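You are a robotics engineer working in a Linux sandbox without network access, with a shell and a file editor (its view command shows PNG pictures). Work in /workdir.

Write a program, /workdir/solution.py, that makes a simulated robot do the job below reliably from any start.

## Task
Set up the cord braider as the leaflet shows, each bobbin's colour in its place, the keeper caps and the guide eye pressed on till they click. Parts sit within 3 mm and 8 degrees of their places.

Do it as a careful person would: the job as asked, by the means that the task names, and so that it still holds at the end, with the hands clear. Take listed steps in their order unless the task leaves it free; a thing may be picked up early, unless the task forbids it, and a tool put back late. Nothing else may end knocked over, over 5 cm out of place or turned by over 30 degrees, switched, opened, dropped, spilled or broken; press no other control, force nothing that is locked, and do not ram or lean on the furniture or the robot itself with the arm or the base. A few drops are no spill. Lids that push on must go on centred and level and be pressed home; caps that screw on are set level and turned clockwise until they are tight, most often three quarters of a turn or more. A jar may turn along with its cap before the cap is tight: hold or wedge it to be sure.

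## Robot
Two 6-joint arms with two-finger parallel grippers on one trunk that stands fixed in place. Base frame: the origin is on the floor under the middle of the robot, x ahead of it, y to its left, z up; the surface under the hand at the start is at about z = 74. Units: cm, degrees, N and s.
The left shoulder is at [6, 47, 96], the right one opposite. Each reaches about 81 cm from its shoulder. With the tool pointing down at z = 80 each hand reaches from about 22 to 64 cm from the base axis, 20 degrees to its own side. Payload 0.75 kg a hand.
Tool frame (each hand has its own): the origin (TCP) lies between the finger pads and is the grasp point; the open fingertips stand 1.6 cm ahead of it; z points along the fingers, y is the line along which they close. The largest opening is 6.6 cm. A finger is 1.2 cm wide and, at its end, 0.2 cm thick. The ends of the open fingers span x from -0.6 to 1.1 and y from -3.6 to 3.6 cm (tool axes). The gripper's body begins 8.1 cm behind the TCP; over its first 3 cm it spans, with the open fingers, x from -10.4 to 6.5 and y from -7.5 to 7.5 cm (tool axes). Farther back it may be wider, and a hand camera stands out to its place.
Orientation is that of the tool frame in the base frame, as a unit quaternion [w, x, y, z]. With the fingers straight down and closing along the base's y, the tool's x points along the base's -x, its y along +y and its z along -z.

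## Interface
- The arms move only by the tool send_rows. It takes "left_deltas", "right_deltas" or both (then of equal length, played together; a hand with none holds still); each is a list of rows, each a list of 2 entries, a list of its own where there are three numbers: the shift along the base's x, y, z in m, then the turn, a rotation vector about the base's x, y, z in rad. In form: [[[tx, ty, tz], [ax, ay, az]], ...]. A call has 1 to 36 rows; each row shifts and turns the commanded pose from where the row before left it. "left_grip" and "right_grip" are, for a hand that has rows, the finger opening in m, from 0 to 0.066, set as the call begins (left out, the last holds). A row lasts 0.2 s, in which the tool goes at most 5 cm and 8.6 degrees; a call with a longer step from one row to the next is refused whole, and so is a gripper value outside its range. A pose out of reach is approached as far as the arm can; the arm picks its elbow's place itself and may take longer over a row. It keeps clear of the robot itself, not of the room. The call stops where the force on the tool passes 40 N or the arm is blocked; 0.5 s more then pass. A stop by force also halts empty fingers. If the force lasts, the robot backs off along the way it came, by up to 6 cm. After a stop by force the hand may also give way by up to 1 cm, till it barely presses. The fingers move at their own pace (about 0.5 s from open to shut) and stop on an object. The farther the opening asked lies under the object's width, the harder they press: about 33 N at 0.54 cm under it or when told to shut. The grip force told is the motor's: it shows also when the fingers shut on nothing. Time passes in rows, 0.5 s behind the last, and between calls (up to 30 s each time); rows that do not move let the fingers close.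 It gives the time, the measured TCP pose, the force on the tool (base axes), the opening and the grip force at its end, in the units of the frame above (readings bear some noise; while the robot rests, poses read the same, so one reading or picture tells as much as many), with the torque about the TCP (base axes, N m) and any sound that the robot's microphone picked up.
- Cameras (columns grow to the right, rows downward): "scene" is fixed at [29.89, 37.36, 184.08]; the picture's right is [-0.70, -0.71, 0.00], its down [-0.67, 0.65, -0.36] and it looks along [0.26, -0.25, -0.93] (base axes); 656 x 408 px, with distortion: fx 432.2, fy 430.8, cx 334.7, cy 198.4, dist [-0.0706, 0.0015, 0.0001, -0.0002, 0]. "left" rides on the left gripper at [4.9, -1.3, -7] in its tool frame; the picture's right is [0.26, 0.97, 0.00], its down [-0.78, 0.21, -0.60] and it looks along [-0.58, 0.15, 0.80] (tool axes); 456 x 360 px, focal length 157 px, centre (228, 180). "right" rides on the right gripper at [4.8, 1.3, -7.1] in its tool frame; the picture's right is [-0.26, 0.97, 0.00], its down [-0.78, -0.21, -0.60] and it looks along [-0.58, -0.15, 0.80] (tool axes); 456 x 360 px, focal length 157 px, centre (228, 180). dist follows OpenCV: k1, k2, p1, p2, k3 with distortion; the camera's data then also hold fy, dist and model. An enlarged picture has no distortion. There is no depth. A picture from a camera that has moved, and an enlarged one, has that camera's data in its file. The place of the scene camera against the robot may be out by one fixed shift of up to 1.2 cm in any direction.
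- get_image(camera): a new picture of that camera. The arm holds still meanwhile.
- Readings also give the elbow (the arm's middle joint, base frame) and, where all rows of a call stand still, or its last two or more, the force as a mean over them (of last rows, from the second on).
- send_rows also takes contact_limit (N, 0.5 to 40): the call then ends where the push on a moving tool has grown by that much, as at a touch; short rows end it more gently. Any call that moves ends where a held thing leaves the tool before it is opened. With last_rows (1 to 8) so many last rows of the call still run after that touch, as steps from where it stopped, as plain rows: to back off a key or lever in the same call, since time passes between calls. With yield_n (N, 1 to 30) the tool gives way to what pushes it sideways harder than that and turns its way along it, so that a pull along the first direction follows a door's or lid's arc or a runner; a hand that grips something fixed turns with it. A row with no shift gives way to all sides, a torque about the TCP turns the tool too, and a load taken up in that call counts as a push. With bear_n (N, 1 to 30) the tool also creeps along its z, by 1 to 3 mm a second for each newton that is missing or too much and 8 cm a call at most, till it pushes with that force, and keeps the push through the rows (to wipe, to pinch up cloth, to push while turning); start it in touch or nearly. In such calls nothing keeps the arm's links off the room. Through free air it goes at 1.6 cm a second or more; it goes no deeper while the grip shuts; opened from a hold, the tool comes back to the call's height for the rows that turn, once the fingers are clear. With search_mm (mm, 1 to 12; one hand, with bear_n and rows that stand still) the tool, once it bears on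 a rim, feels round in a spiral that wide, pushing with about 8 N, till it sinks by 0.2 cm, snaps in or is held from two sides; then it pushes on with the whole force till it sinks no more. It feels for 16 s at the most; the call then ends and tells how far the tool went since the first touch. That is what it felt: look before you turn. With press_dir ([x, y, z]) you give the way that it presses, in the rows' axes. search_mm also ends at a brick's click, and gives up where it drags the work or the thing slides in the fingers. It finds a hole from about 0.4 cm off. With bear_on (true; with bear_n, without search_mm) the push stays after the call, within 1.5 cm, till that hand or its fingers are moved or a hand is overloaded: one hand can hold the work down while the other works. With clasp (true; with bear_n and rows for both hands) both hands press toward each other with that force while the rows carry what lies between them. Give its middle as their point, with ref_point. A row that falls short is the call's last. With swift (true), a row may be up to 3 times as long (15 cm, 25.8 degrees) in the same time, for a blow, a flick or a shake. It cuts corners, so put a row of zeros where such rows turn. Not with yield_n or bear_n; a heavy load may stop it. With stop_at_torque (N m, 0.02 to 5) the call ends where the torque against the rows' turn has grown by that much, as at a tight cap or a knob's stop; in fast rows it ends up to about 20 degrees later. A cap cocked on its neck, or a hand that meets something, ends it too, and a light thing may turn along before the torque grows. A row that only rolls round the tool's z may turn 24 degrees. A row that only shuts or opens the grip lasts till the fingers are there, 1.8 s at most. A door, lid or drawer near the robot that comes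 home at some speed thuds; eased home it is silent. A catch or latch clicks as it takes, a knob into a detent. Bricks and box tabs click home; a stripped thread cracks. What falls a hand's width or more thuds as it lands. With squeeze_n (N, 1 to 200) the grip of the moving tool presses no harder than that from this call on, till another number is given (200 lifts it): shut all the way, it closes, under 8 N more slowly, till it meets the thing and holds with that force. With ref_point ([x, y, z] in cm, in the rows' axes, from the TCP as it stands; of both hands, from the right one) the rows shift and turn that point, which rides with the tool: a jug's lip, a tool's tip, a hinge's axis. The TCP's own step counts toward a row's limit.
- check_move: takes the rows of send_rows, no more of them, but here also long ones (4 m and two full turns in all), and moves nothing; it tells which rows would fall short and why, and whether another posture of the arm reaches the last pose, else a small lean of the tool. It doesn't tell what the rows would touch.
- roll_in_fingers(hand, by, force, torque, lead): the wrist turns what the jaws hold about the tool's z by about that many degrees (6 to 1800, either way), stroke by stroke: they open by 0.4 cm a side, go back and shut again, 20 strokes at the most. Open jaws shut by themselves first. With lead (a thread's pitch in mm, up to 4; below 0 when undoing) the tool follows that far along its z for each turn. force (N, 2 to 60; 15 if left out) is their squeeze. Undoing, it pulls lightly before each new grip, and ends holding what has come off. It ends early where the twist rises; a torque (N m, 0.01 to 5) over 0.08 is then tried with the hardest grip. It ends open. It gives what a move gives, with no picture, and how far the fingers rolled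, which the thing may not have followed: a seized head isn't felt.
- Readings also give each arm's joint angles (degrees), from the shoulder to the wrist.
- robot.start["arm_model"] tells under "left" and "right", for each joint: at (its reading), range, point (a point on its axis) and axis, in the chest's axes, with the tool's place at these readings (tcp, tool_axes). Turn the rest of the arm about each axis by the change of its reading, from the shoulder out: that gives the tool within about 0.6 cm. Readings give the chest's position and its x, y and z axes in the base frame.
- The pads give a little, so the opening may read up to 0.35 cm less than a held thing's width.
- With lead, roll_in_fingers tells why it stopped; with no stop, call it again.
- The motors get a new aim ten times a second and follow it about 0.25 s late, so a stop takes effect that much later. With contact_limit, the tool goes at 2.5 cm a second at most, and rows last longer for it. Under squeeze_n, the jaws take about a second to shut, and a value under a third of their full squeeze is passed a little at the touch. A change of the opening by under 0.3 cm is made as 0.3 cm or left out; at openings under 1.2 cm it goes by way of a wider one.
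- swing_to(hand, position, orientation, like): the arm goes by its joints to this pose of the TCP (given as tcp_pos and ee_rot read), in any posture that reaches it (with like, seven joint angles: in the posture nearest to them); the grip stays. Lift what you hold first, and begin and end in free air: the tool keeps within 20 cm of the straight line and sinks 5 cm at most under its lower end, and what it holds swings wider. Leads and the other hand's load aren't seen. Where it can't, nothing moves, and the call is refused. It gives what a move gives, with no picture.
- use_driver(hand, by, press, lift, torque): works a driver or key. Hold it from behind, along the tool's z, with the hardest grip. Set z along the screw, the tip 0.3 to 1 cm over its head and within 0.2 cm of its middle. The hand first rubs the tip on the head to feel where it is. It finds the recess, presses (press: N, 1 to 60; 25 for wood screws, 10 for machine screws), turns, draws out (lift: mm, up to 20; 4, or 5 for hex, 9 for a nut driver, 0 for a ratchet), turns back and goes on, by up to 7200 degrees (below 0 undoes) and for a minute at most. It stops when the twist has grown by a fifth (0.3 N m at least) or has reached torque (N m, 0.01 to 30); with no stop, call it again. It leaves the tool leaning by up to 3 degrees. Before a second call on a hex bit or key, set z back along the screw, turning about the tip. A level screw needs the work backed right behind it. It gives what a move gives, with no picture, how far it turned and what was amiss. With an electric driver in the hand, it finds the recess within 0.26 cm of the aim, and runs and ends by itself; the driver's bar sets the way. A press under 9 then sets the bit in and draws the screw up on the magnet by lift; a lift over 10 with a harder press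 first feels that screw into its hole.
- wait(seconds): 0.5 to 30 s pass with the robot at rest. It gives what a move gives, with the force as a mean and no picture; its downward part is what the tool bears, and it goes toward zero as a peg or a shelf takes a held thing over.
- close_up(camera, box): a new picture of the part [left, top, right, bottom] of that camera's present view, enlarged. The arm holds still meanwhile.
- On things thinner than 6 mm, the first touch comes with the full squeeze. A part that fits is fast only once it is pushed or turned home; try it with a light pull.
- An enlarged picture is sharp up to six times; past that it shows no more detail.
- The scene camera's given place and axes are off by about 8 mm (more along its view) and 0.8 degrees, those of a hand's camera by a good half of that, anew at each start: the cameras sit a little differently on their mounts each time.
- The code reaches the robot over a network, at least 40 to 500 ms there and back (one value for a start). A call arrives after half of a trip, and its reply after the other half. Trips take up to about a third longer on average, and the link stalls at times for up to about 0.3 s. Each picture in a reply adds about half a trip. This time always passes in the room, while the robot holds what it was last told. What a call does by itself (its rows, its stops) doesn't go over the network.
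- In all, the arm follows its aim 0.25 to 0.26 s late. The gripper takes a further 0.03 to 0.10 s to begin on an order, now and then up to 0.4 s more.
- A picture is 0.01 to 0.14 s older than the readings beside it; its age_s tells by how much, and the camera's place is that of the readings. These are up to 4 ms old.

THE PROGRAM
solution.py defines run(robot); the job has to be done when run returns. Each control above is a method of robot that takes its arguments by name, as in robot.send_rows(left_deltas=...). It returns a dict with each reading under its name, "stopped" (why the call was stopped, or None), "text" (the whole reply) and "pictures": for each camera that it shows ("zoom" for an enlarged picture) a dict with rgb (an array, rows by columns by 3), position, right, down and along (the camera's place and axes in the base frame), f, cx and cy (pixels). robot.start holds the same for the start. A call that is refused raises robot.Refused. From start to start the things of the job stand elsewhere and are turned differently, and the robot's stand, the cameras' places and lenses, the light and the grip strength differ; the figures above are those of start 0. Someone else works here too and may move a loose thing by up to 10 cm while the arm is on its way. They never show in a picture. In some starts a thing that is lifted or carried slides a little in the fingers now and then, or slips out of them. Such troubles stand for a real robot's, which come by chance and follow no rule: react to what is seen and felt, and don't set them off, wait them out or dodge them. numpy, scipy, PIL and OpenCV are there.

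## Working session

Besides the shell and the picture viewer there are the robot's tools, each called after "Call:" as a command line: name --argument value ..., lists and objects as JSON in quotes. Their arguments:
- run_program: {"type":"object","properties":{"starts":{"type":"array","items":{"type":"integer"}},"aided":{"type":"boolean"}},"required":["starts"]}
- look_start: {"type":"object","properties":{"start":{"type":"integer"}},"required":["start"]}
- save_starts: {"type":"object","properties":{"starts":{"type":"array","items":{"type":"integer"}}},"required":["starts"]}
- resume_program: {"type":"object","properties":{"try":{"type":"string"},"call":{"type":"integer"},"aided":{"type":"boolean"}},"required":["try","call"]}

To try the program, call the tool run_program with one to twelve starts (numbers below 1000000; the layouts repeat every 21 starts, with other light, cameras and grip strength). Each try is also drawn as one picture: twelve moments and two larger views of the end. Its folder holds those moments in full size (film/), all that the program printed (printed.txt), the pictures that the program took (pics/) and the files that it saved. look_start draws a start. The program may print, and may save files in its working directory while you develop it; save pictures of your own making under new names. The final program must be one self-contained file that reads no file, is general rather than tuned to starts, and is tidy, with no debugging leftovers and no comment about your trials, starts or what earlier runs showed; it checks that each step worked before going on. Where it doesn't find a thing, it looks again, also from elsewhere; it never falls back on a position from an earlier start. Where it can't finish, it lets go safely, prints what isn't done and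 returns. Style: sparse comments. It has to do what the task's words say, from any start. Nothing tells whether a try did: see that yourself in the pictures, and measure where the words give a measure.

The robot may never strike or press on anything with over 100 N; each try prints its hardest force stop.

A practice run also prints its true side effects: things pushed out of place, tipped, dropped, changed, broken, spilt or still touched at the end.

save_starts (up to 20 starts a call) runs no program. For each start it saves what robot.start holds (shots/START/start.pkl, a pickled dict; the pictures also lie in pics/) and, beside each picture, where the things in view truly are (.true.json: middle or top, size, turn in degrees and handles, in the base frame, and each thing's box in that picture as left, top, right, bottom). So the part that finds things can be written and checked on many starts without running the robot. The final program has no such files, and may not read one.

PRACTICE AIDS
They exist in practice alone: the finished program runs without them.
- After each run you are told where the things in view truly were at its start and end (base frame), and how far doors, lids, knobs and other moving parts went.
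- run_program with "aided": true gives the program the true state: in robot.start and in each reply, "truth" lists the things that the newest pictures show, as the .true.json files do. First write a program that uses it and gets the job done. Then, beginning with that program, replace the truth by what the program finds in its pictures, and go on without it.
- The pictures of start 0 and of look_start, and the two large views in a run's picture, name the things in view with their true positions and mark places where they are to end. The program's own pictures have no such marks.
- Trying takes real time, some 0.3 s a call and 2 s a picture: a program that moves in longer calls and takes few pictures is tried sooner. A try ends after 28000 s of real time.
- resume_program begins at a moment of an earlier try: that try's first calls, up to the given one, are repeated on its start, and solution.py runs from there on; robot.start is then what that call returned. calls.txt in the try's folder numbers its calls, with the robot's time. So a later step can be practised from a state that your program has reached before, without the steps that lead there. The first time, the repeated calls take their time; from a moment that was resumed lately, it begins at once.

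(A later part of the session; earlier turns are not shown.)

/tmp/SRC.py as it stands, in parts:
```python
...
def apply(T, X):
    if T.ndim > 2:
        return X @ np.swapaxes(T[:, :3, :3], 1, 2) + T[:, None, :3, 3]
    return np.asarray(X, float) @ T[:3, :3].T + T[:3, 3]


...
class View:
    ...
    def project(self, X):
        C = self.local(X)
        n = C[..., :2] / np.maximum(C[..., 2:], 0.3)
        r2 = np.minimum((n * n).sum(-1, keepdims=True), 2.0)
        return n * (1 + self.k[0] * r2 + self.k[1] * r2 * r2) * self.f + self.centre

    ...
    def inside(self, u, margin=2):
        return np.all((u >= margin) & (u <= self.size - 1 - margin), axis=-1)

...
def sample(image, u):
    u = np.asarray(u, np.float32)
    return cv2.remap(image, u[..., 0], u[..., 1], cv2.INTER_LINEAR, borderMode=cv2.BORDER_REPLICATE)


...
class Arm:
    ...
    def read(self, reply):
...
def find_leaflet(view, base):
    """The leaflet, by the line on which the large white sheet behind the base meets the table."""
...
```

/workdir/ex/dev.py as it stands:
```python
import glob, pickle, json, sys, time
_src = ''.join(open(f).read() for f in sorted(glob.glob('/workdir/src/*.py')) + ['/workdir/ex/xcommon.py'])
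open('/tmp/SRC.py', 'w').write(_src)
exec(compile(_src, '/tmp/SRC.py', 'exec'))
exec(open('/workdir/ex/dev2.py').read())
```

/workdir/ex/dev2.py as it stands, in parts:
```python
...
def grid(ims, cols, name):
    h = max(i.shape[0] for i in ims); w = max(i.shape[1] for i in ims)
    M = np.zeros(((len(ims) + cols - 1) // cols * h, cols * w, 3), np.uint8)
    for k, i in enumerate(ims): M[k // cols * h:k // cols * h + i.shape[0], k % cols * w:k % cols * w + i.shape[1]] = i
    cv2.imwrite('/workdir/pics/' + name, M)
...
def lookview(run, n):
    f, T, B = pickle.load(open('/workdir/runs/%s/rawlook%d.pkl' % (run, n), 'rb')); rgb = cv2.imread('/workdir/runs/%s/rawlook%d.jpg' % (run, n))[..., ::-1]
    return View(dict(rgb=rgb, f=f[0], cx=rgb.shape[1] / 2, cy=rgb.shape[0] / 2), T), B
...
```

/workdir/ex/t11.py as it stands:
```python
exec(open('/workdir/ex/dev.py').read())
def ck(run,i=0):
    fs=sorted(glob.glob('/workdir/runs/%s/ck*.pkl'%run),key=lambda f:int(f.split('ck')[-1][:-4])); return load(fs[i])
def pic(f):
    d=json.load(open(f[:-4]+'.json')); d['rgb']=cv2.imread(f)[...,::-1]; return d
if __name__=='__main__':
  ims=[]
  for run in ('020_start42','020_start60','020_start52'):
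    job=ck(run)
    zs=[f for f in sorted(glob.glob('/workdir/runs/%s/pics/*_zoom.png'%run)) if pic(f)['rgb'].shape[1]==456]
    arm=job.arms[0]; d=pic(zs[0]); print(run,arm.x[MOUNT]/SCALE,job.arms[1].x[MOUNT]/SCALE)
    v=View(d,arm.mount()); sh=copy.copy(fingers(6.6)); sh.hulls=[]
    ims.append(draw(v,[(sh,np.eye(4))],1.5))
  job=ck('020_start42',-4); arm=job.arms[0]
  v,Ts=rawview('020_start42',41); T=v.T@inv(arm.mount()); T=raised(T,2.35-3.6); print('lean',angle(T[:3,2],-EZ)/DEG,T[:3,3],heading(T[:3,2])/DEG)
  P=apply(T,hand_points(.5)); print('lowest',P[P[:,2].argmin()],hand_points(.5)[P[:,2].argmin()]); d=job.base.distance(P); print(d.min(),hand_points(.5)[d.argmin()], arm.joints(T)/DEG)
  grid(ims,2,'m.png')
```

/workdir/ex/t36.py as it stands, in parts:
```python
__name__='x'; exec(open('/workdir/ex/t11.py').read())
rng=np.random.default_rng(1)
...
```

Call:
run_program --starts '[210,211,212,213,214,215,216,217,218,219]'

```text
start 210: the program ran to its end; ended at 1977 s after 856 calls; force stops 0; side effects: none; picture: runs/034_start210/film.png
truly, at the start (base frame, cm): bobbin carrier middle [35.1, 13.9, 78.7], turned -79.0 degrees; red cord bobbin middle [49.1, -26.9, 76.6], turned 27.0 degrees; bobbin carrier middle [36.2, 28.6, 75.2], turned 150.0 degrees; gold cord bobbin middle [53.5, -36.1, 76.6], turned 138.0 degrees; bobbin carrier middle [63.7, 27.2, 78.7], turned 129.0 degrees; red cord bobbin middle [35.4, -31.9, 76.6], turned 72.0 degrees; bobbin carrier middle [56.3, 30.8, 78.7], turned -125.0 degrees; blue cord bobbin middle [54.9, -8.4, 76.6], turned -37.0 degrees; guide arch middle [65.6, 48.3, 81.4], turned -105.0 degrees; hand crank middle [65.7, -17.1, 78.5], turned -92.0 degrees; keeper cap middle [38.9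, -17.5, 74.7], turned -159.0 degrees; keeper cap middle [59.0, -26.9, 74.7], turned 148.0 degrees; keeper cap middle [45.0, -16.9, 74.7], turned -137.0 degrees; keeper cap middle [34.6, -15.3, 74.7], turned -28.0 degrees; ceramic guide eye middle [52.4, -17.6, 74.9], turned 32.0 degrees; carrier holder middle [38.6, 42.1, 75.1], turned -78.0 degrees
truly, at the end (base frame, cm): bobbin carrier middle [49.5, 12.6, 81.8], turned -19.0 degrees; red cord bobbin middle [58.3, 12.6, 82.8], turned 38.0 degrees; bobbin carrier middle [58.3, 12.6, 81.8], turned 0.0 degrees; gold cord bobbin middle [49.4, 12.7, 82.8], turned 138.0 degrees; bobbin carrier middle [58.3, 21.4, 81.8], turned 47.0 degrees; red cord bobbin middle [49.5, 21.4, 82.8], turned 120.0 degrees; bobbin carrier middle [49.5, 21.4, 81.8], turned -25.0 degrees; blue cord bobbin middle [58.2, 21.4, 82.8], turned -17.0 degrees; guide arch middle [53.9, 17.0, 85.5], turned 90.0 degrees; hand crank middle [51.5, 0.6, 80.4], turned 180.0 degrees; keeper cap middle [58.3, 12.6, 86.2], turned -158.0 degrees; keeper cap middle [49.5, 12.6, 86.2], turned 129.0 degrees; keeper cap middle [49.5, 21.4, 86.2], turned -118.0 degrees; keeper cap middle [58.3, 21.4, 86.2], turned 2.0 degrees; ceramic guide eye middle [53.9, 17.0, 92.4], turned 60.0 degrees; carrier holder middle [38.6, 42.1, 75.1], turned -78.0 degrees
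The braider is set up.

start 211: the program ran to its end; ended at 1645 s after 747 calls; force stops 0; side effects: none; picture: runs/034_start211/film.png
truly, at the start (base frame, cm): bobbin carrier middle [28.1, 22.7, 78.7], turned 159.0 degrees; red cord bobbin middle [38.1, -11.1, 76.6], turned 151.0 degrees; bobbin carrier middle [43.0, 7.2, 78.7], turned -18.0 degrees; gold cord bobbin middle [35.2, 2.7, 76.6], turned -8.0 degrees; bobbin carrier middle [55.3, 23.0, 78.7], turned 68.0 degrees; red cord bobbin middle [45.9, -20.2, 76.6], turned 108.0 degrees; bobbin carrier middle [37.8, 35.1, 78.7], turned 128.0 degrees; blue cord bobbin middle [44.5, -38.2, 76.6], turned -21.0 degrees; guide arch middle [66.6, 32.0, 81.4], turned -74.0 degrees; hand crank middle [58.4, -26.8, 78.5], turned -69.0 degrees; keeper cap middle [58.9, -47.8, 74.7], turned 47.0 degrees; keeper cap middle [28.5, -25.5, 74.7], turned 55.0 degrees; keeper cap middle [39.2, -31.9, 74.7], turned -165.0 degrees; keeper cap middle [66.0, -23.2, 74.7], turned -91.0 degrees; ceramic guide eye middle [64.5, -10.0, 74.9], turned -73.0 degrees; crank holder middle [58.0, -25.9, 75.8], turned -69.0 degrees
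truly, at the end (base frame, cm): bobbin carrier middle [49.5, 11.4, 81.8], turned -110.0 degrees; red cord bobbin middle [49.6, 11.3, 82.8], turned 152.0 degrees; bobbin carrier middle [58.3, 11.4, 81.8], turned -47.0 degrees; gold cord bobbin middle [49.5, 2.5, 82.8], turned 32.0 degrees; bobbin carrier middle [58.3, 2.6, 81.8], turned 87.0 degrees; red cord bobbin middle [58.3, 2.7, 82.8], turned 28.0 degrees; bobbin carrier middle [49.5, 2.6, 81.8], turned 141.0 degrees; blue cord bobbin middle [58.3, 11.4, 82.8], turned 41.0 degrees; guide arch middle [53.9, 7.0, 85.5], turned -90.0 degrees; hand crank middle [51.5, -9.4, 80.4], turned -180.0 degrees; keeper cap middle [58.3, 2.6, 86.2], turned 176.0 degrees; keeper cap middle [58.3, 11.4, 86.2], turned 105.0 degrees; keeper cap middle [49.5, 11.4, 86.2], turned -36.0 degrees; keeper cap middle [49.5, 2.6, 86.2], turned -58.0 degrees; ceramic guide eye middle [53.9, 7.0, 92.4], turned 145.0 degrees
The braider is set up.

start 212: the program ran to its end; ended at 1234 s after 585 calls; force stops 0; side effects: none; picture: runs/034_start212/film.png
truly, at the start (base frame, cm): bobbin carrier middle [38.6, 13.4, 78.7], turned -134.0 degrees; red cord bobbin middle [31.3, -27.7, 76.6], turned 133.0 degrees; bobbin carrier middle [63.2, 0.2, 78.7], turned 110.0 degrees; gold cord bobbin middle [38.4, -38.0, 76.6], turned -170.0 degrees; bobbin carrier middle [34.7, -6.4, 78.7], turned 122.0 degrees; red cord bobbin middle [41.6, -27.3, 76.6], turned -151.0 degrees; bobbin carrier middle [38.4, 36.7, 78.7], turned -58.0 degrees; blue cord bobbin middle [37.8, -49.0, 76.6], turned 159.0 degrees; guide arch middle [61.6, 27.2, 81.4], turned -108.0 degrees; hand crank middle [56.9, -35.2, 78.5], turned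 -94.0 degrees; keeper cap middle [66.1, -18.5, 74.7], turned -92.0 degrees; keeper cap middle [50.2, -56.1, 74.7], turned 38.0 degrees; keeper cap middle [47.8, -37.8, 74.7], turned -84.0 degrees; keeper cap middle [61.7, -23.4, 74.7], turned -67.0 degrees; ceramic guide eye middle [62.9, -10.1, 74.9], turned -155.0 degrees; crank holder middle [57.0, -34.2, 75.8], turned -94.0 degrees
truly, at the end (base frame, cm): bobbin carrier middle [53.3, 1.4, 81.8], turned -89.0 degrees; red cord bobbin middle [44.5, 1.5, 82.8], turned 84.0 degrees; bobbin carrier middle [53.3, -7.4, 81.8], turned 81.0 degrees; gold cord bobbin middle [44.6, -7.3, 82.8], turned -47.0 degrees; bobbin carrier middle [44.5, -7.4, 81.8], turned 139.0 degrees; red cord bobbin middle [53.3, -7.4, 82.8], turned 171.0 degrees; bobbin carrier middle [44.5, 1.4, 81.8], turned -33.0 degrees; blue cord bobbin middle [53.2, 1.3, 82.8], turned 128.0 degrees; guide arch middle [48.9, -3.0, 85.5], turned -90.0 degrees; hand crank middle [46.5, -19.4, 80.4], turned -180.0 degrees; keeper cap middle [53.3, 1.4, 86.2], turned -57.0 degrees; keeper cap middle [44.5, -7.4, 86.2], turned 80.0 degrees; keeper cap middle [44.5, 1.4, 86.2], turned -83.0 degrees; keeper cap middle [53.3, -7.4, 86.2], turned -96.0 degrees; ceramic guide eye middle [48.9, -3.0, 92.4], turned -133.0 degrees
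Setback: the keeper cap is not where it was.
Setback: the guide arch is not home.
The braider is set up.

start 213: the program ran to its end; ended at 1597 s after 624 calls; force stops 0; side effects: none; picture: runs/034_start213/film.png
truly, at the start (base frame, cm): bobbin carrier middle [64.2, 16.6, 78.7], turned -153.0 degrees; red cord bobbin middle [22.1, -24.9, 76.6], turned 52.0 degrees; bobbin carrier middle [29.2, 40.8, 78.7], turned 100.0 degrees; gold cord bobbin middle [67.9, -38.6, 76.6], turned -144.0 degrees; bobbin carrier middle [68.6, 25.4, 78.7], turned -52.0 degrees; red cord bobbin middle [39.7, -46.5, 76.6], turned -3.0 degrees; bobbin carrier middle [46.2, 18.3, 78.7], turned -89.0 degrees; blue cord bobbin middle [27.4, -14.3, 76.6], turned 130.0 degrees; guide arch middle [58.5, 31.8, 81.4], turned -92.0 degrees; hand crank middle [55.2, -35.2, 78.5], turned -97.0 degrees; keeper cap middle [61.6, 2.0, 74.7], turned 94.0 degrees; keeper cap middle [45.6, -20.3, 74.7], turned 22.0 degrees; keeper cap middle [44.1, -25.4, 74.7], turned -4.0 degrees; keeper cap middle [65.0, -10.9, 74.7], turned 46.0 degrees; ceramic guide eye middle [32.2, -1.9, 74.9], turned -27.0 degrees; crank holder middle [55.3, -34.1, 75.8], turned -97.0 degrees
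truly, at the end (base frame, cm): bobbin carrier middle [44.5, 6.4, 81.8], turned -162.0 degrees; red cord bobbin middle [44.5, 6.4, 82.8], turned -59.0 degrees; bobbin carrier middle [53.3, -2.4, 81.8], turned 170.0 degrees; gold cord bobbin middle [44.5, -2.4, 82.8], turned -95.0 degrees; bobbin carrier middle [44.5, -2.4, 81.8], turned -34.0 degrees; red cord bobbin middle [53.4, -2.3, 82.8], turned -34.0 degrees; bobbin carrier middle [53.3, 6.4, 81.8], turned -68.0 degrees; blue cord bobbin middle [53.3, 6.4, 82.8], turned -171.0 degrees; guide arch middle [48.9, 2.0, 85.5], turned -90.0 degrees; hand crank middle [46.5, -14.4, 80.4], turned -180.0 degrees; keeper cap middle [53.3, 6.4, 86.2], turned 90.0 degrees; keeper cap middle [53.3, -2.4, 86.2], turned -8.0 degrees; keeper cap middle [44.5, -2.4, 86.2], turned 16.0 degrees; keeper cap middle [44.5, 6.4, 86.2], turned 64.0 degrees; ceramic guide eye middle [48.9, 2.0, 92.4], turned -20.0 degrees
Setback: the left hand fell short.
The braider is set up.

start 214: the program ran to its end; ended at 1415 s after 554 calls; force stops 0; side effects: none; picture: runs/034_start214/film.png
truly, at the start (base frame, cm): bobbin carrier middle [36.5, 42.0, 78.7], turned 105.0 degrees; red cord bobbin middle [63.7, -42.1, 76.6], turned 27.0 degrees; bobbin carrier middle [67.1, 35.4, 78.7], turned 65.0 degrees; gold cord bobbin middle [63.9, -24.7, 76.6], turned -148.0 degrees; bobbin carrier middle [24.8, 7.6, 78.7], turned -138.0 degrees; red cord bobbin middle [72.7, -28.1, 76.6], turned -33.0 degrees; bobbin carrier middle [32.1, 4.3, 78.7], turned -129.0 degrees; blue cord bobbin middle [33.5, -14.6, 76.6], turned 167.0 degrees; guide arch middle [56.9, 27.8, 81.4], turned -93.0 degrees; hand crank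 middle [52.6, -31.1, 78.5], turned -100.0 degrees; keeper cap middle [41.8, -37.9, 74.7], turned -87.0 degrees; keeper cap middle [38.6, -25.0, 74.7], turned -1.0 degrees; keeper cap middle [39.0, -20.6, 74.7], turned 136.0 degrees; keeper cap middle [41.6, -48.6, 74.7], turned 92.0 degrees; ceramic guide eye middle [43.5, -11.0, 75.9], turned 150.0 degrees; carrier holder middle [45.2, 29.0, 75.1], turned -90.0 degrees
truly, at the end (base frame, cm): bobbin carrier middle [44.5, 6.4, 81.8], turned 76.0 degrees; red cord bobbin middle [53.3, -2.4, 82.8], turned 85.0 degrees; bobbin carrier middle [53.3, 6.4, 81.8], turned 64.0 degrees; gold cord bobbin middle [44.5, -2.4, 82.8], turned -118.0 degrees; bobbin carrier middle [53.3, -2.4, 81.8], turned 143.0 degrees; red cord bobbin middle [44.5, 6.4, 82.8], turned -4.0 degrees; bobbin carrier middle [44.5, -2.4, 81.8], turned 150.0 degrees; blue cord bobbin middle [53.3, 6.4, 82.8], turned -154.0 degrees; guide arch middle [48.9, 2.0, 85.5], turned -90.0 degrees; hand crank middle [46.5, -14.4, 80.4], turned -180.0 degrees; keeper cap middle [53.3, 6.4, 86.2], turned 31.0 degrees; keeper cap middle [44.5, 6.4, 86.2], turned -42.0 degrees; keeper cap middle [53.3, -2.4, 86.2], turned 85.0 degrees; keeper cap middle [44.5, -2.4, 86.2], turned 92.0 degrees; ceramic guide eye middle [48.9, 2.0, 92.4], turned 123.0 degrees
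The braider is set up.

start 215: the program ran to its end; ended at 1491 s after 688 calls; force stops 0; side effects: none; picture: runs/034_start215/film.png
truly, at the start (base frame, cm): bobbin carrier middle [35.7, 11.7, 78.7], turned -39.0 degrees; red cord bobbin middle [39.1, -17.0, 76.6], turned 92.0 degrees; bobbin carrier middle [62.2, 17.9, 78.7], turned 103.0 degrees; gold cord bobbin middle [44.3, -23.9, 76.6], turned -87.0 degrees; bobbin carrier middle [30.8, 26.3, 78.7], turned 167.0 degrees; red cord bobbin middle [31.2, -8.1, 76.6], turned -151.0 degrees; bobbin carrier middle [27.7, 38.2, 78.7], turned -111.0 degrees; blue cord bobbin middle [64.3, 5.4, 76.6], turned -118.0 degrees; guide arch middle [62.1, 37.1, 81.4], turned -93.0 degrees; hand crank middle [63.4, -8.6, 78.5], turned -99.0 degrees; keeper cap middle [28.8, 0.3, 74.7], turned -166.0 degrees; keeper cap middle [38.4, -25.9, 74.7], turned 15.0 degrees; keeper cap middle [47.7, -40.0, 74.7], turned -73.0 degrees; keeper cap middle [56.9, -20.4, 74.7], turned 2.0 degrees; ceramic guide eye middle [62.7, -22.2, 74.9], turned -20.0 degrees
truly, at the end (base frame, cm): bobbin carrier middle [44.5, 16.4, 81.8], turned 1.0 degrees; red cord bobbin middle [44.4, 16.5, 82.8], turned 102.0 degrees; bobbin carrier middle [53.3, 7.6, 81.8], turned 84.0 degrees; gold cord bobbin middle [44.6, 7.7, 82.8], turned -118.0 degrees; bobbin carrier middle [44.5, 7.6, 81.8], turned -142.0 degrees; red cord bobbin middle [53.2, 7.7, 82.8], turned -161.0 degrees; bobbin carrier middle [53.3, 16.4, 81.8], turned -81.0 degrees; blue cord bobbin middle [53.3, 16.4, 82.8], turned -158.0 degrees; guide arch middle [48.9, 12.0, 85.5], turned -90.0 degrees; hand crank middle [46.5, -4.4, 80.4],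 turned -180.0 degrees; keeper cap middle [53.3, 16.4, 86.2], turned -25.0 degrees; keeper cap middle [53.3, 7.6, 86.2], turned 106.0 degrees; keeper cap middle [44.5, 16.4, 86.2], turned -21.0 degrees; keeper cap middle [44.5, 7.6, 86.2], turned 11.0 degrees; ceramic guide eye middle [48.9, 12.0, 92.4], turned 11.0 degrees; carrier holder middle [45.2, 39.0, 75.1], turned -90.0 degrees
The braider is set up.

start 216: the program ran to its end; ended at 1453 s after 676 calls; force stops 0; side effects: none; picture: runs/034_start216/film.png
truly, at the start (base frame, cm): bobbin carrier middle [34.1, 26.9, 78.7], turned -5.0 degrees; red cord bobbin middle [33.7, -14.4, 76.6], turned -76.0 degrees; bobbin carrier middle [37.0, 8.2, 78.7], turned -141.0 degrees; gold cord bobbin middle [50.5, -21.1, 76.6], turned 65.0 degrees; bobbin carrier middle [30.8, 13.6, 78.7], turned 7.0 degrees; red cord bobbin middle [41.3, -14.6, 76.6], turned 171.0 degrees; bobbin carrier middle [45.0, 50.3, 78.7], turned 128.0 degrees; blue cord bobbin middle [63.6, -13.1, 76.6], turned -141.0 degrees; guide arch middle [62.2, 38.0, 81.4], turned -67.0 degrees; hand crank middle [62.8, -29.5, 78.5], turned -105.0 degrees; keeper cap middle [34.7, -6.7, 74.7], turned 106.0 degrees; keeper cap middle [24.8, -22.4, 74.7], turned 0.0 degrees; keeper cap middle [49.5, -28.2, 74.7], turned -10.0 degrees; keeper cap middle [51.5, -44.6, 74.7], turned 137.0 degrees; ceramic guide eye middle [59.1, -4.2, 74.9], turned 43.0 degrees; carrier holder middle [45.2, 34.0, 75.1], turned -90.0 degrees
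truly, at the end (base frame, cm): bobbin carrier middle [44.5, 2.6, 81.8], turned -59.0 degrees; red cord bobbin middle [44.5, 11.3, 82.8], turned -36.0 degrees; bobbin carrier middle [53.3, 2.6, 81.8], turned 175.0 degrees; gold cord bobbin middle [44.4, 2.5, 82.8], turned 56.0 degrees; bobbin carrier middle [53.3, 11.4, 81.8], turned 64.0 degrees; red cord bobbin middle [53.3, 2.7, 82.8], turned 101.0 degrees; bobbin carrier middle [44.5, 11.4, 81.8], turned -162.0 degrees; blue cord bobbin middle [53.2, 11.4, 82.8], turned -51.0 degrees; guide arch middle [48.9, 7.0, 85.5], turned -90.0 degrees; hand crank middle [46.5, -9.4, 80.4], turned -180.0 degrees; keeper cap middle [53.3, 11.4, 86.2], turned 116.0 degrees; keeper cap middle [44.5, 11.4, 86.2], turned 19.0 degrees; keeper cap middle [53.3, 2.6, 86.2], turned -40.0 degrees; keeper cap middle [44.5, 2.6, 86.2], turned 160.0 degrees; ceramic guide eye middle [48.9, 7.0, 92.4], turned -178.0 degrees
Setback: the red bobbin is not where it was.
The braider is set up.

start 217: the program ran to its end; ended at 1493 s after 667 calls; force stops 0; side effects: none; picture: runs/034_start217/film.png
truly, at the start (base frame, cm): bobbin carrier middle [29.5, 21.4, 78.7], turned 146.0 degrees; red cord bobbin middle [65.7, 2.7, 76.6], turned 10.0 degrees; bobbin carrier middle [33.1, 38.3, 78.7], turned 170.0 degrees; gold cord bobbin middle [32.3, 5.3, 76.6], turned 80.0 degrees; bobbin carrier middle [50.3, 27.0, 78.7], turned 151.0 degrees; red cord bobbin middle [65.8, -31.4, 76.6], turned 126.0 degrees; bobbin carrier middle [63.2, 23.8, 78.7], turned -141.0 degrees; blue cord bobbin middle [48.4, -35.2, 76.6], turned 7.0 degrees; guide arch middle [58.2, 41.8, 81.4], turned -91.0 degrees; hand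 crank middle [54.8, -22.5, 78.5], turned -87.0 degrees; keeper cap middle [61.5, -9.3, 74.7], turned 106.0 degrees; keeper cap middle [45.8, -22.5, 74.7], turned 1.0 degrees; keeper cap middle [36.7, -20.1, 74.7], turned 71.0 degrees; keeper cap middle [32.9, -5.0, 74.7], turned 17.0 degrees; ceramic guide eye middle [62.1, 8.8, 74.9], turned -9.0 degrees; crank holder middle [54.7, -21.4, 75.8], turned -87.0 degrees
truly, at the end (base frame, cm): bobbin carrier middle [44.5, 16.4, 81.8], turned 115.0 degrees; red cord bobbin middle [44.6, 16.3, 82.8], turned -59.0 degrees; bobbin carrier middle [53.3, 16.4, 81.8], turned 89.0 degrees; gold cord bobbin middle [44.6, 7.6, 82.8], turned 129.0 degrees; bobbin carrier middle [44.5, 7.6, 81.8], turned -161.0 degrees; red cord bobbin middle [53.3, 7.6, 82.8], turned 85.0 degrees; bobbin carrier middle [53.3, 7.6, 81.8], turned 177.0 degrees; blue cord bobbin middle [53.2, 16.5, 82.8], turned 16.0 degrees; guide arch middle [48.9, 12.0, 85.5], turned 90.0 degrees; hand crank middle [46.5, -4.4, 80.4], turned -180.0 degrees; keeper cap middle [44.5, 7.6, 86.2], turned 105.0 degrees; keeper cap middle [44.5, 16.4, 86.2], turned 113.0 degrees; keeper cap middle [53.3, 16.4, 86.2], turned 169.0 degrees; keeper cap middle [53.3, 7.6, 86.2], turned 87.0 degrees; ceramic guide eye middle [48.9, 12.0, 92.4], turned -112.0 degrees; carrier holder middle [45.2, 39.0, 75.1], turned -90.0 degrees
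Setback: the keeper cap is not where it was.
The braider is set up.

start 218: the program ran to its end; ended at 1187 s after 505 calls; force stops 0; side effects: none; picture: runs/034_start218/film.png
truly, at the start (base frame, cm): bobbin carrier middle [53.0, 43.6, 78.7], turned 91.0 degrees; red cord bobbin middle [70.5, -31.3, 76.6], turned 120.0 degrees; bobbin carrier middle [27.6, 10.1, 78.7], turned -152.0 degrees; gold cord bobbin middle [31.2, -14.6, 76.6], turned -51.0 degrees; bobbin carrier middle [35.0, 7.4, 78.7], turned -66.0 degrees; red cord bobbin middle [42.4, -23.4, 76.6], turned -86.0 degrees; bobbin carrier middle [47.3, 15.8, 78.7], turned -112.0 degrees; blue cord bobbin middle [28.2, -7.6, 76.6], turned -157.0 degrees; guide arch middle [60.2, 27.4, 81.4], turned -112.0 degrees; hand crank middle [54.3, -31.9, 78.5], turned -106.0 degrees; keeper cap middle [67.4, -37.6, 74.7], turned -157.0 degrees; keeper cap middle [67.0, -22.8, 74.7], turned -8.0 degrees; keeper cap middle [66.4, -12.6, 74.7], turned -127.0 degrees; keeper cap middle [34.1, -22.2, 74.7], turned -172.0 degrees; ceramic guide eye middle [36.0, -25.8, 74.9], turned 157.0 degrees; carrier holder middle [45.2, 29.0, 75.1], turned -90.0 degrees
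truly, at the end (base frame, cm): bobbin carrier middle [53.3, 6.4, 81.8], turned 22.0 degrees; red cord bobbin middle [44.5, 6.4, 82.8], turned 129.0 degrees; bobbin carrier middle [44.5, -2.4, 81.8], turned -172.0 degrees; gold cord bobbin middle [44.5, -2.3, 82.8], turned -11.0 degrees; bobbin carrier middle [53.3, -2.4, 81.8], turned -118.0 degrees; red cord bobbin middle [53.3, -2.4, 82.8], turned -36.0 degrees; bobbin carrier middle [44.5, 6.4, 81.8], turned -22.0 degrees; blue cord bobbin middle [53.3, 6.3, 82.8], turned -98.0 degrees; guide arch middle [48.9, 2.0, 85.5], turned 90.0 degrees; hand crank middle [46.5, -14.4, 80.4], turned -180.0 degrees; keeper cap middle [53.3, -2.4, 86.2], turned -97.0 degrees; keeper cap middle [44.5, 6.4, 86.2], turned 40.0 degrees; keeper cap middle [53.3, 6.4, 86.2], turned -87.0 degrees; keeper cap middle [44.5, -2.4, 86.2], turned 159.0 degrees; ceramic guide eye middle [48.9, 2.0, 92.4], turned -113.0 degrees
The braider is set up.

start 219: the program ran to its end; ended at 1506 s after 628 calls; force stops 0; side effects: none; picture: runs/034_start219/film.png
truly, at the start (base frame, cm): bobbin carrier middle [25.8, 46.0, 78.7], turned 70.0 degrees; red cord bobbin middle [40.4, -39.5, 76.6], turned -92.0 degrees; bobbin carrier middle [26.8, 21.1, 78.7], turned -159.0 degrees; gold cord bobbin middle [60.5, 14.4, 76.6], turned -48.0 degrees; bobbin carrier middle [47.5, 50.3, 75.2], turned -11.0 degrees; red cord bobbin middle [31.8, 5.5, 76.6], turned 97.0 degrees; bobbin carrier middle [34.3, 15.9, 78.7], turned -49.0 degrees; blue cord bobbin middle [33.4, -8.3, 76.6], turned 13.0 degrees; guide arch middle [58.5, 36.1, 81.4], turned -103.0 degrees; hand crank middle [58.1, -20.0, 78.5], turned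 -103.0 degrees; keeper cap middle [38.5, -34.0, 74.7], turned 117.0 degrees; keeper cap middle [61.0, -32.7, 74.7], turned -121.0 degrees; keeper cap middle [30.6, -17.0, 74.7], turned 32.0 degrees; keeper cap middle [47.7, -36.0, 74.7], turned -107.0 degrees; ceramic guide eye middle [52.4, -2.5, 75.9], turned 62.0 degrees; carrier holder middle [43.4, 37.6, 75.1], turned -94.0 degrees
truly, at the end (base frame, cm): bobbin carrier middle [44.5, 16.4, 81.8], turned 119.0 degrees; red cord bobbin middle [53.2, 7.7, 82.8], turned 58.0 degrees; bobbin carrier middle [44.5, 7.6, 81.8], turned 161.0 degrees; gold cord bobbin middle [44.5, 7.5, 82.8], turned -109.0 degrees; bobbin carrier middle [53.3, 7.6, 81.8], turned -159.0 degrees; red cord bobbin middle [44.4, 16.4, 82.8], turned 107.0 degrees; bobbin carrier middle [53.3, 16.4, 81.8], turned -39.0 degrees; blue cord bobbin middle [53.3, 16.5, 82.8], turned 82.0 degrees; guide arch middle [48.9, 12.0, 85.5], turned 90.0 degrees; hand crank middle [46.5, -4.4, 80.4], turned -180.0 degrees; keeper cap middle [53.3, 7.6, 86.2], turned -124.0 degrees; keeper cap middle [44.5, 7.6, 86.2], turned -100.0 degrees; keeper cap middle [53.3, 16.4, 86.2], turned 102.0 degrees; keeper cap middle [44.5, 16.4, 86.2], turned 13.0 degrees; ceramic guide eye middle [48.9, 12.0, 92.4], turned -174.0 degrees; carrier holder middle [43.4, 37.6, 75.1], turned -94.0 degrees
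The braider is set up.
```

```bash
cd /workdir; cat > /tmp/v.py <<'E'
__name__='x'; exec(open('/workdir/ex/t11.py').read())
best={}
for f in sorted(glob.glob('/workdir/runs/0[23]*/rawlook0.pkl')):
    run=f.split('/')[-2]; n=int(run.split('start')[1])%21
    if run.startswith('031'): continue
    v,B=lookview(run,0); L=find_leaflet(v,B)
    if not L: continue
    y,z=np.meshgrid(np.linspace(4,-23,250),np.linspace(13,-1,130)); X=apply(L[0].T,np.dstack([0*y,y,z])); u=v.project(X)
    area=abs(np.cross(np.r_[u[0,-1]-u[0,0],0],np.r_[u[-1,0]-u[0,0],0])[2])*v.inside(u).mean()**4
    im=np.clip(sample(v.rgb,u)[...,::-1],0,255).astype(np.uint8); area*=(im.min(-1)>100).mean()**2
    if area>best.get(n,(0,))[0]: cv2.putText(im,str(n),(2,14),0,0.5,(0,0,255),2); best[n]=area,im
grid([best[k][1] for k in sorted(best)],5,'m.png'); print(sorted(best))
E
python /tmp/v.py
```

```text
[0, 1, 2, 3, 4, 5, 6, 7, 8, 9, 10, 11, 12, 13, 14, 15, 16, 17, 18, 19, 20]
```

View /workdir/pics/m.png

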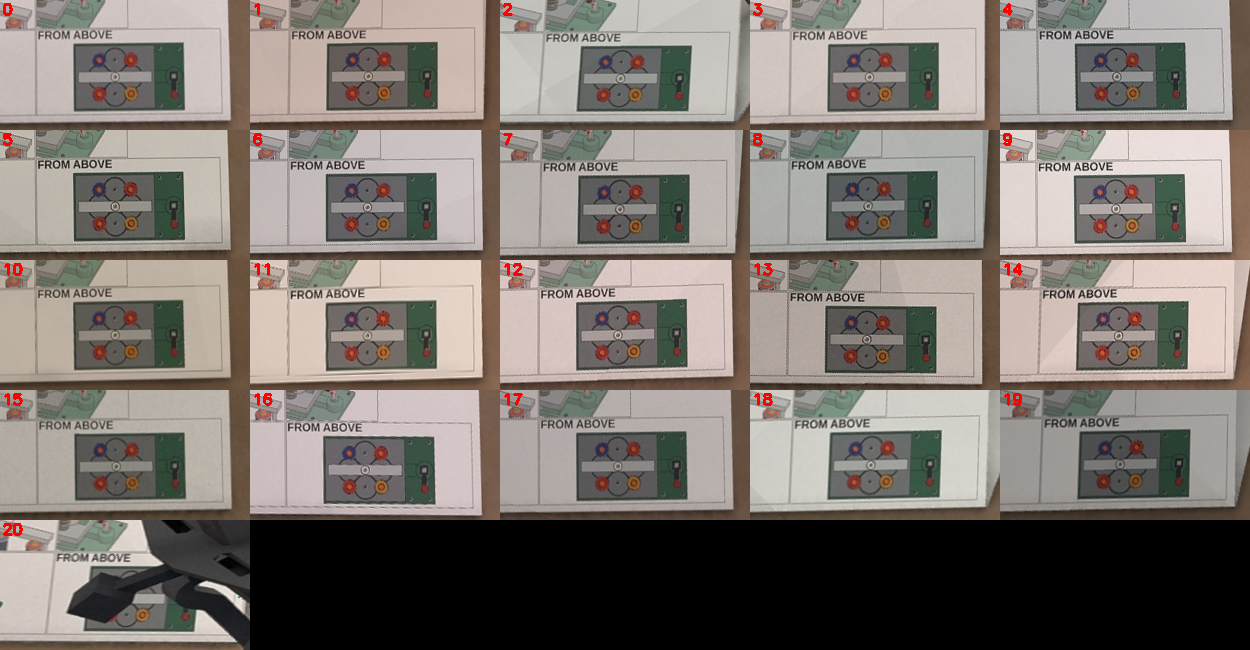

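View /workdir/runs/034_start212/film.png

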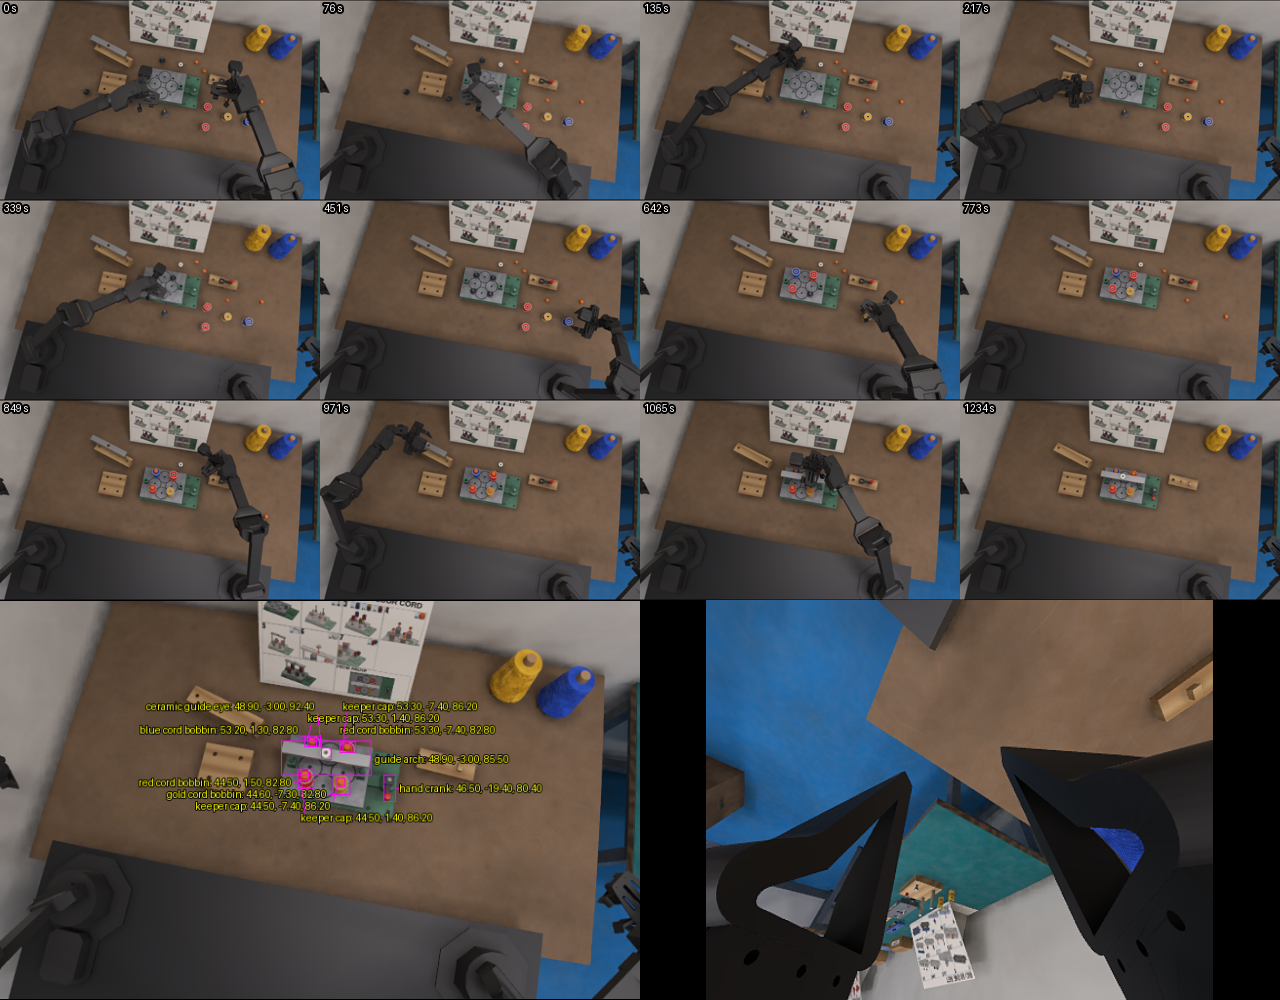

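```bash
cd /workdir && cmp solution.py ex/final_034.py && echo same && wc -l solution.py && ls ex/resume.txt ex/mode.py 2>&1; grep -n "open(\|truth\|pickle\|imwrite\|np.save\|np.load" solution.py | head; python3 -c "import ast;ast.parse(open('solution.py').read());print('ok')"
```

```text
same
1935 solution.py
ls: cannot access 'ex/resume.txt': No such file or directory
ls: cannot access 'ex/mode.py': No such file or directory
ok
```

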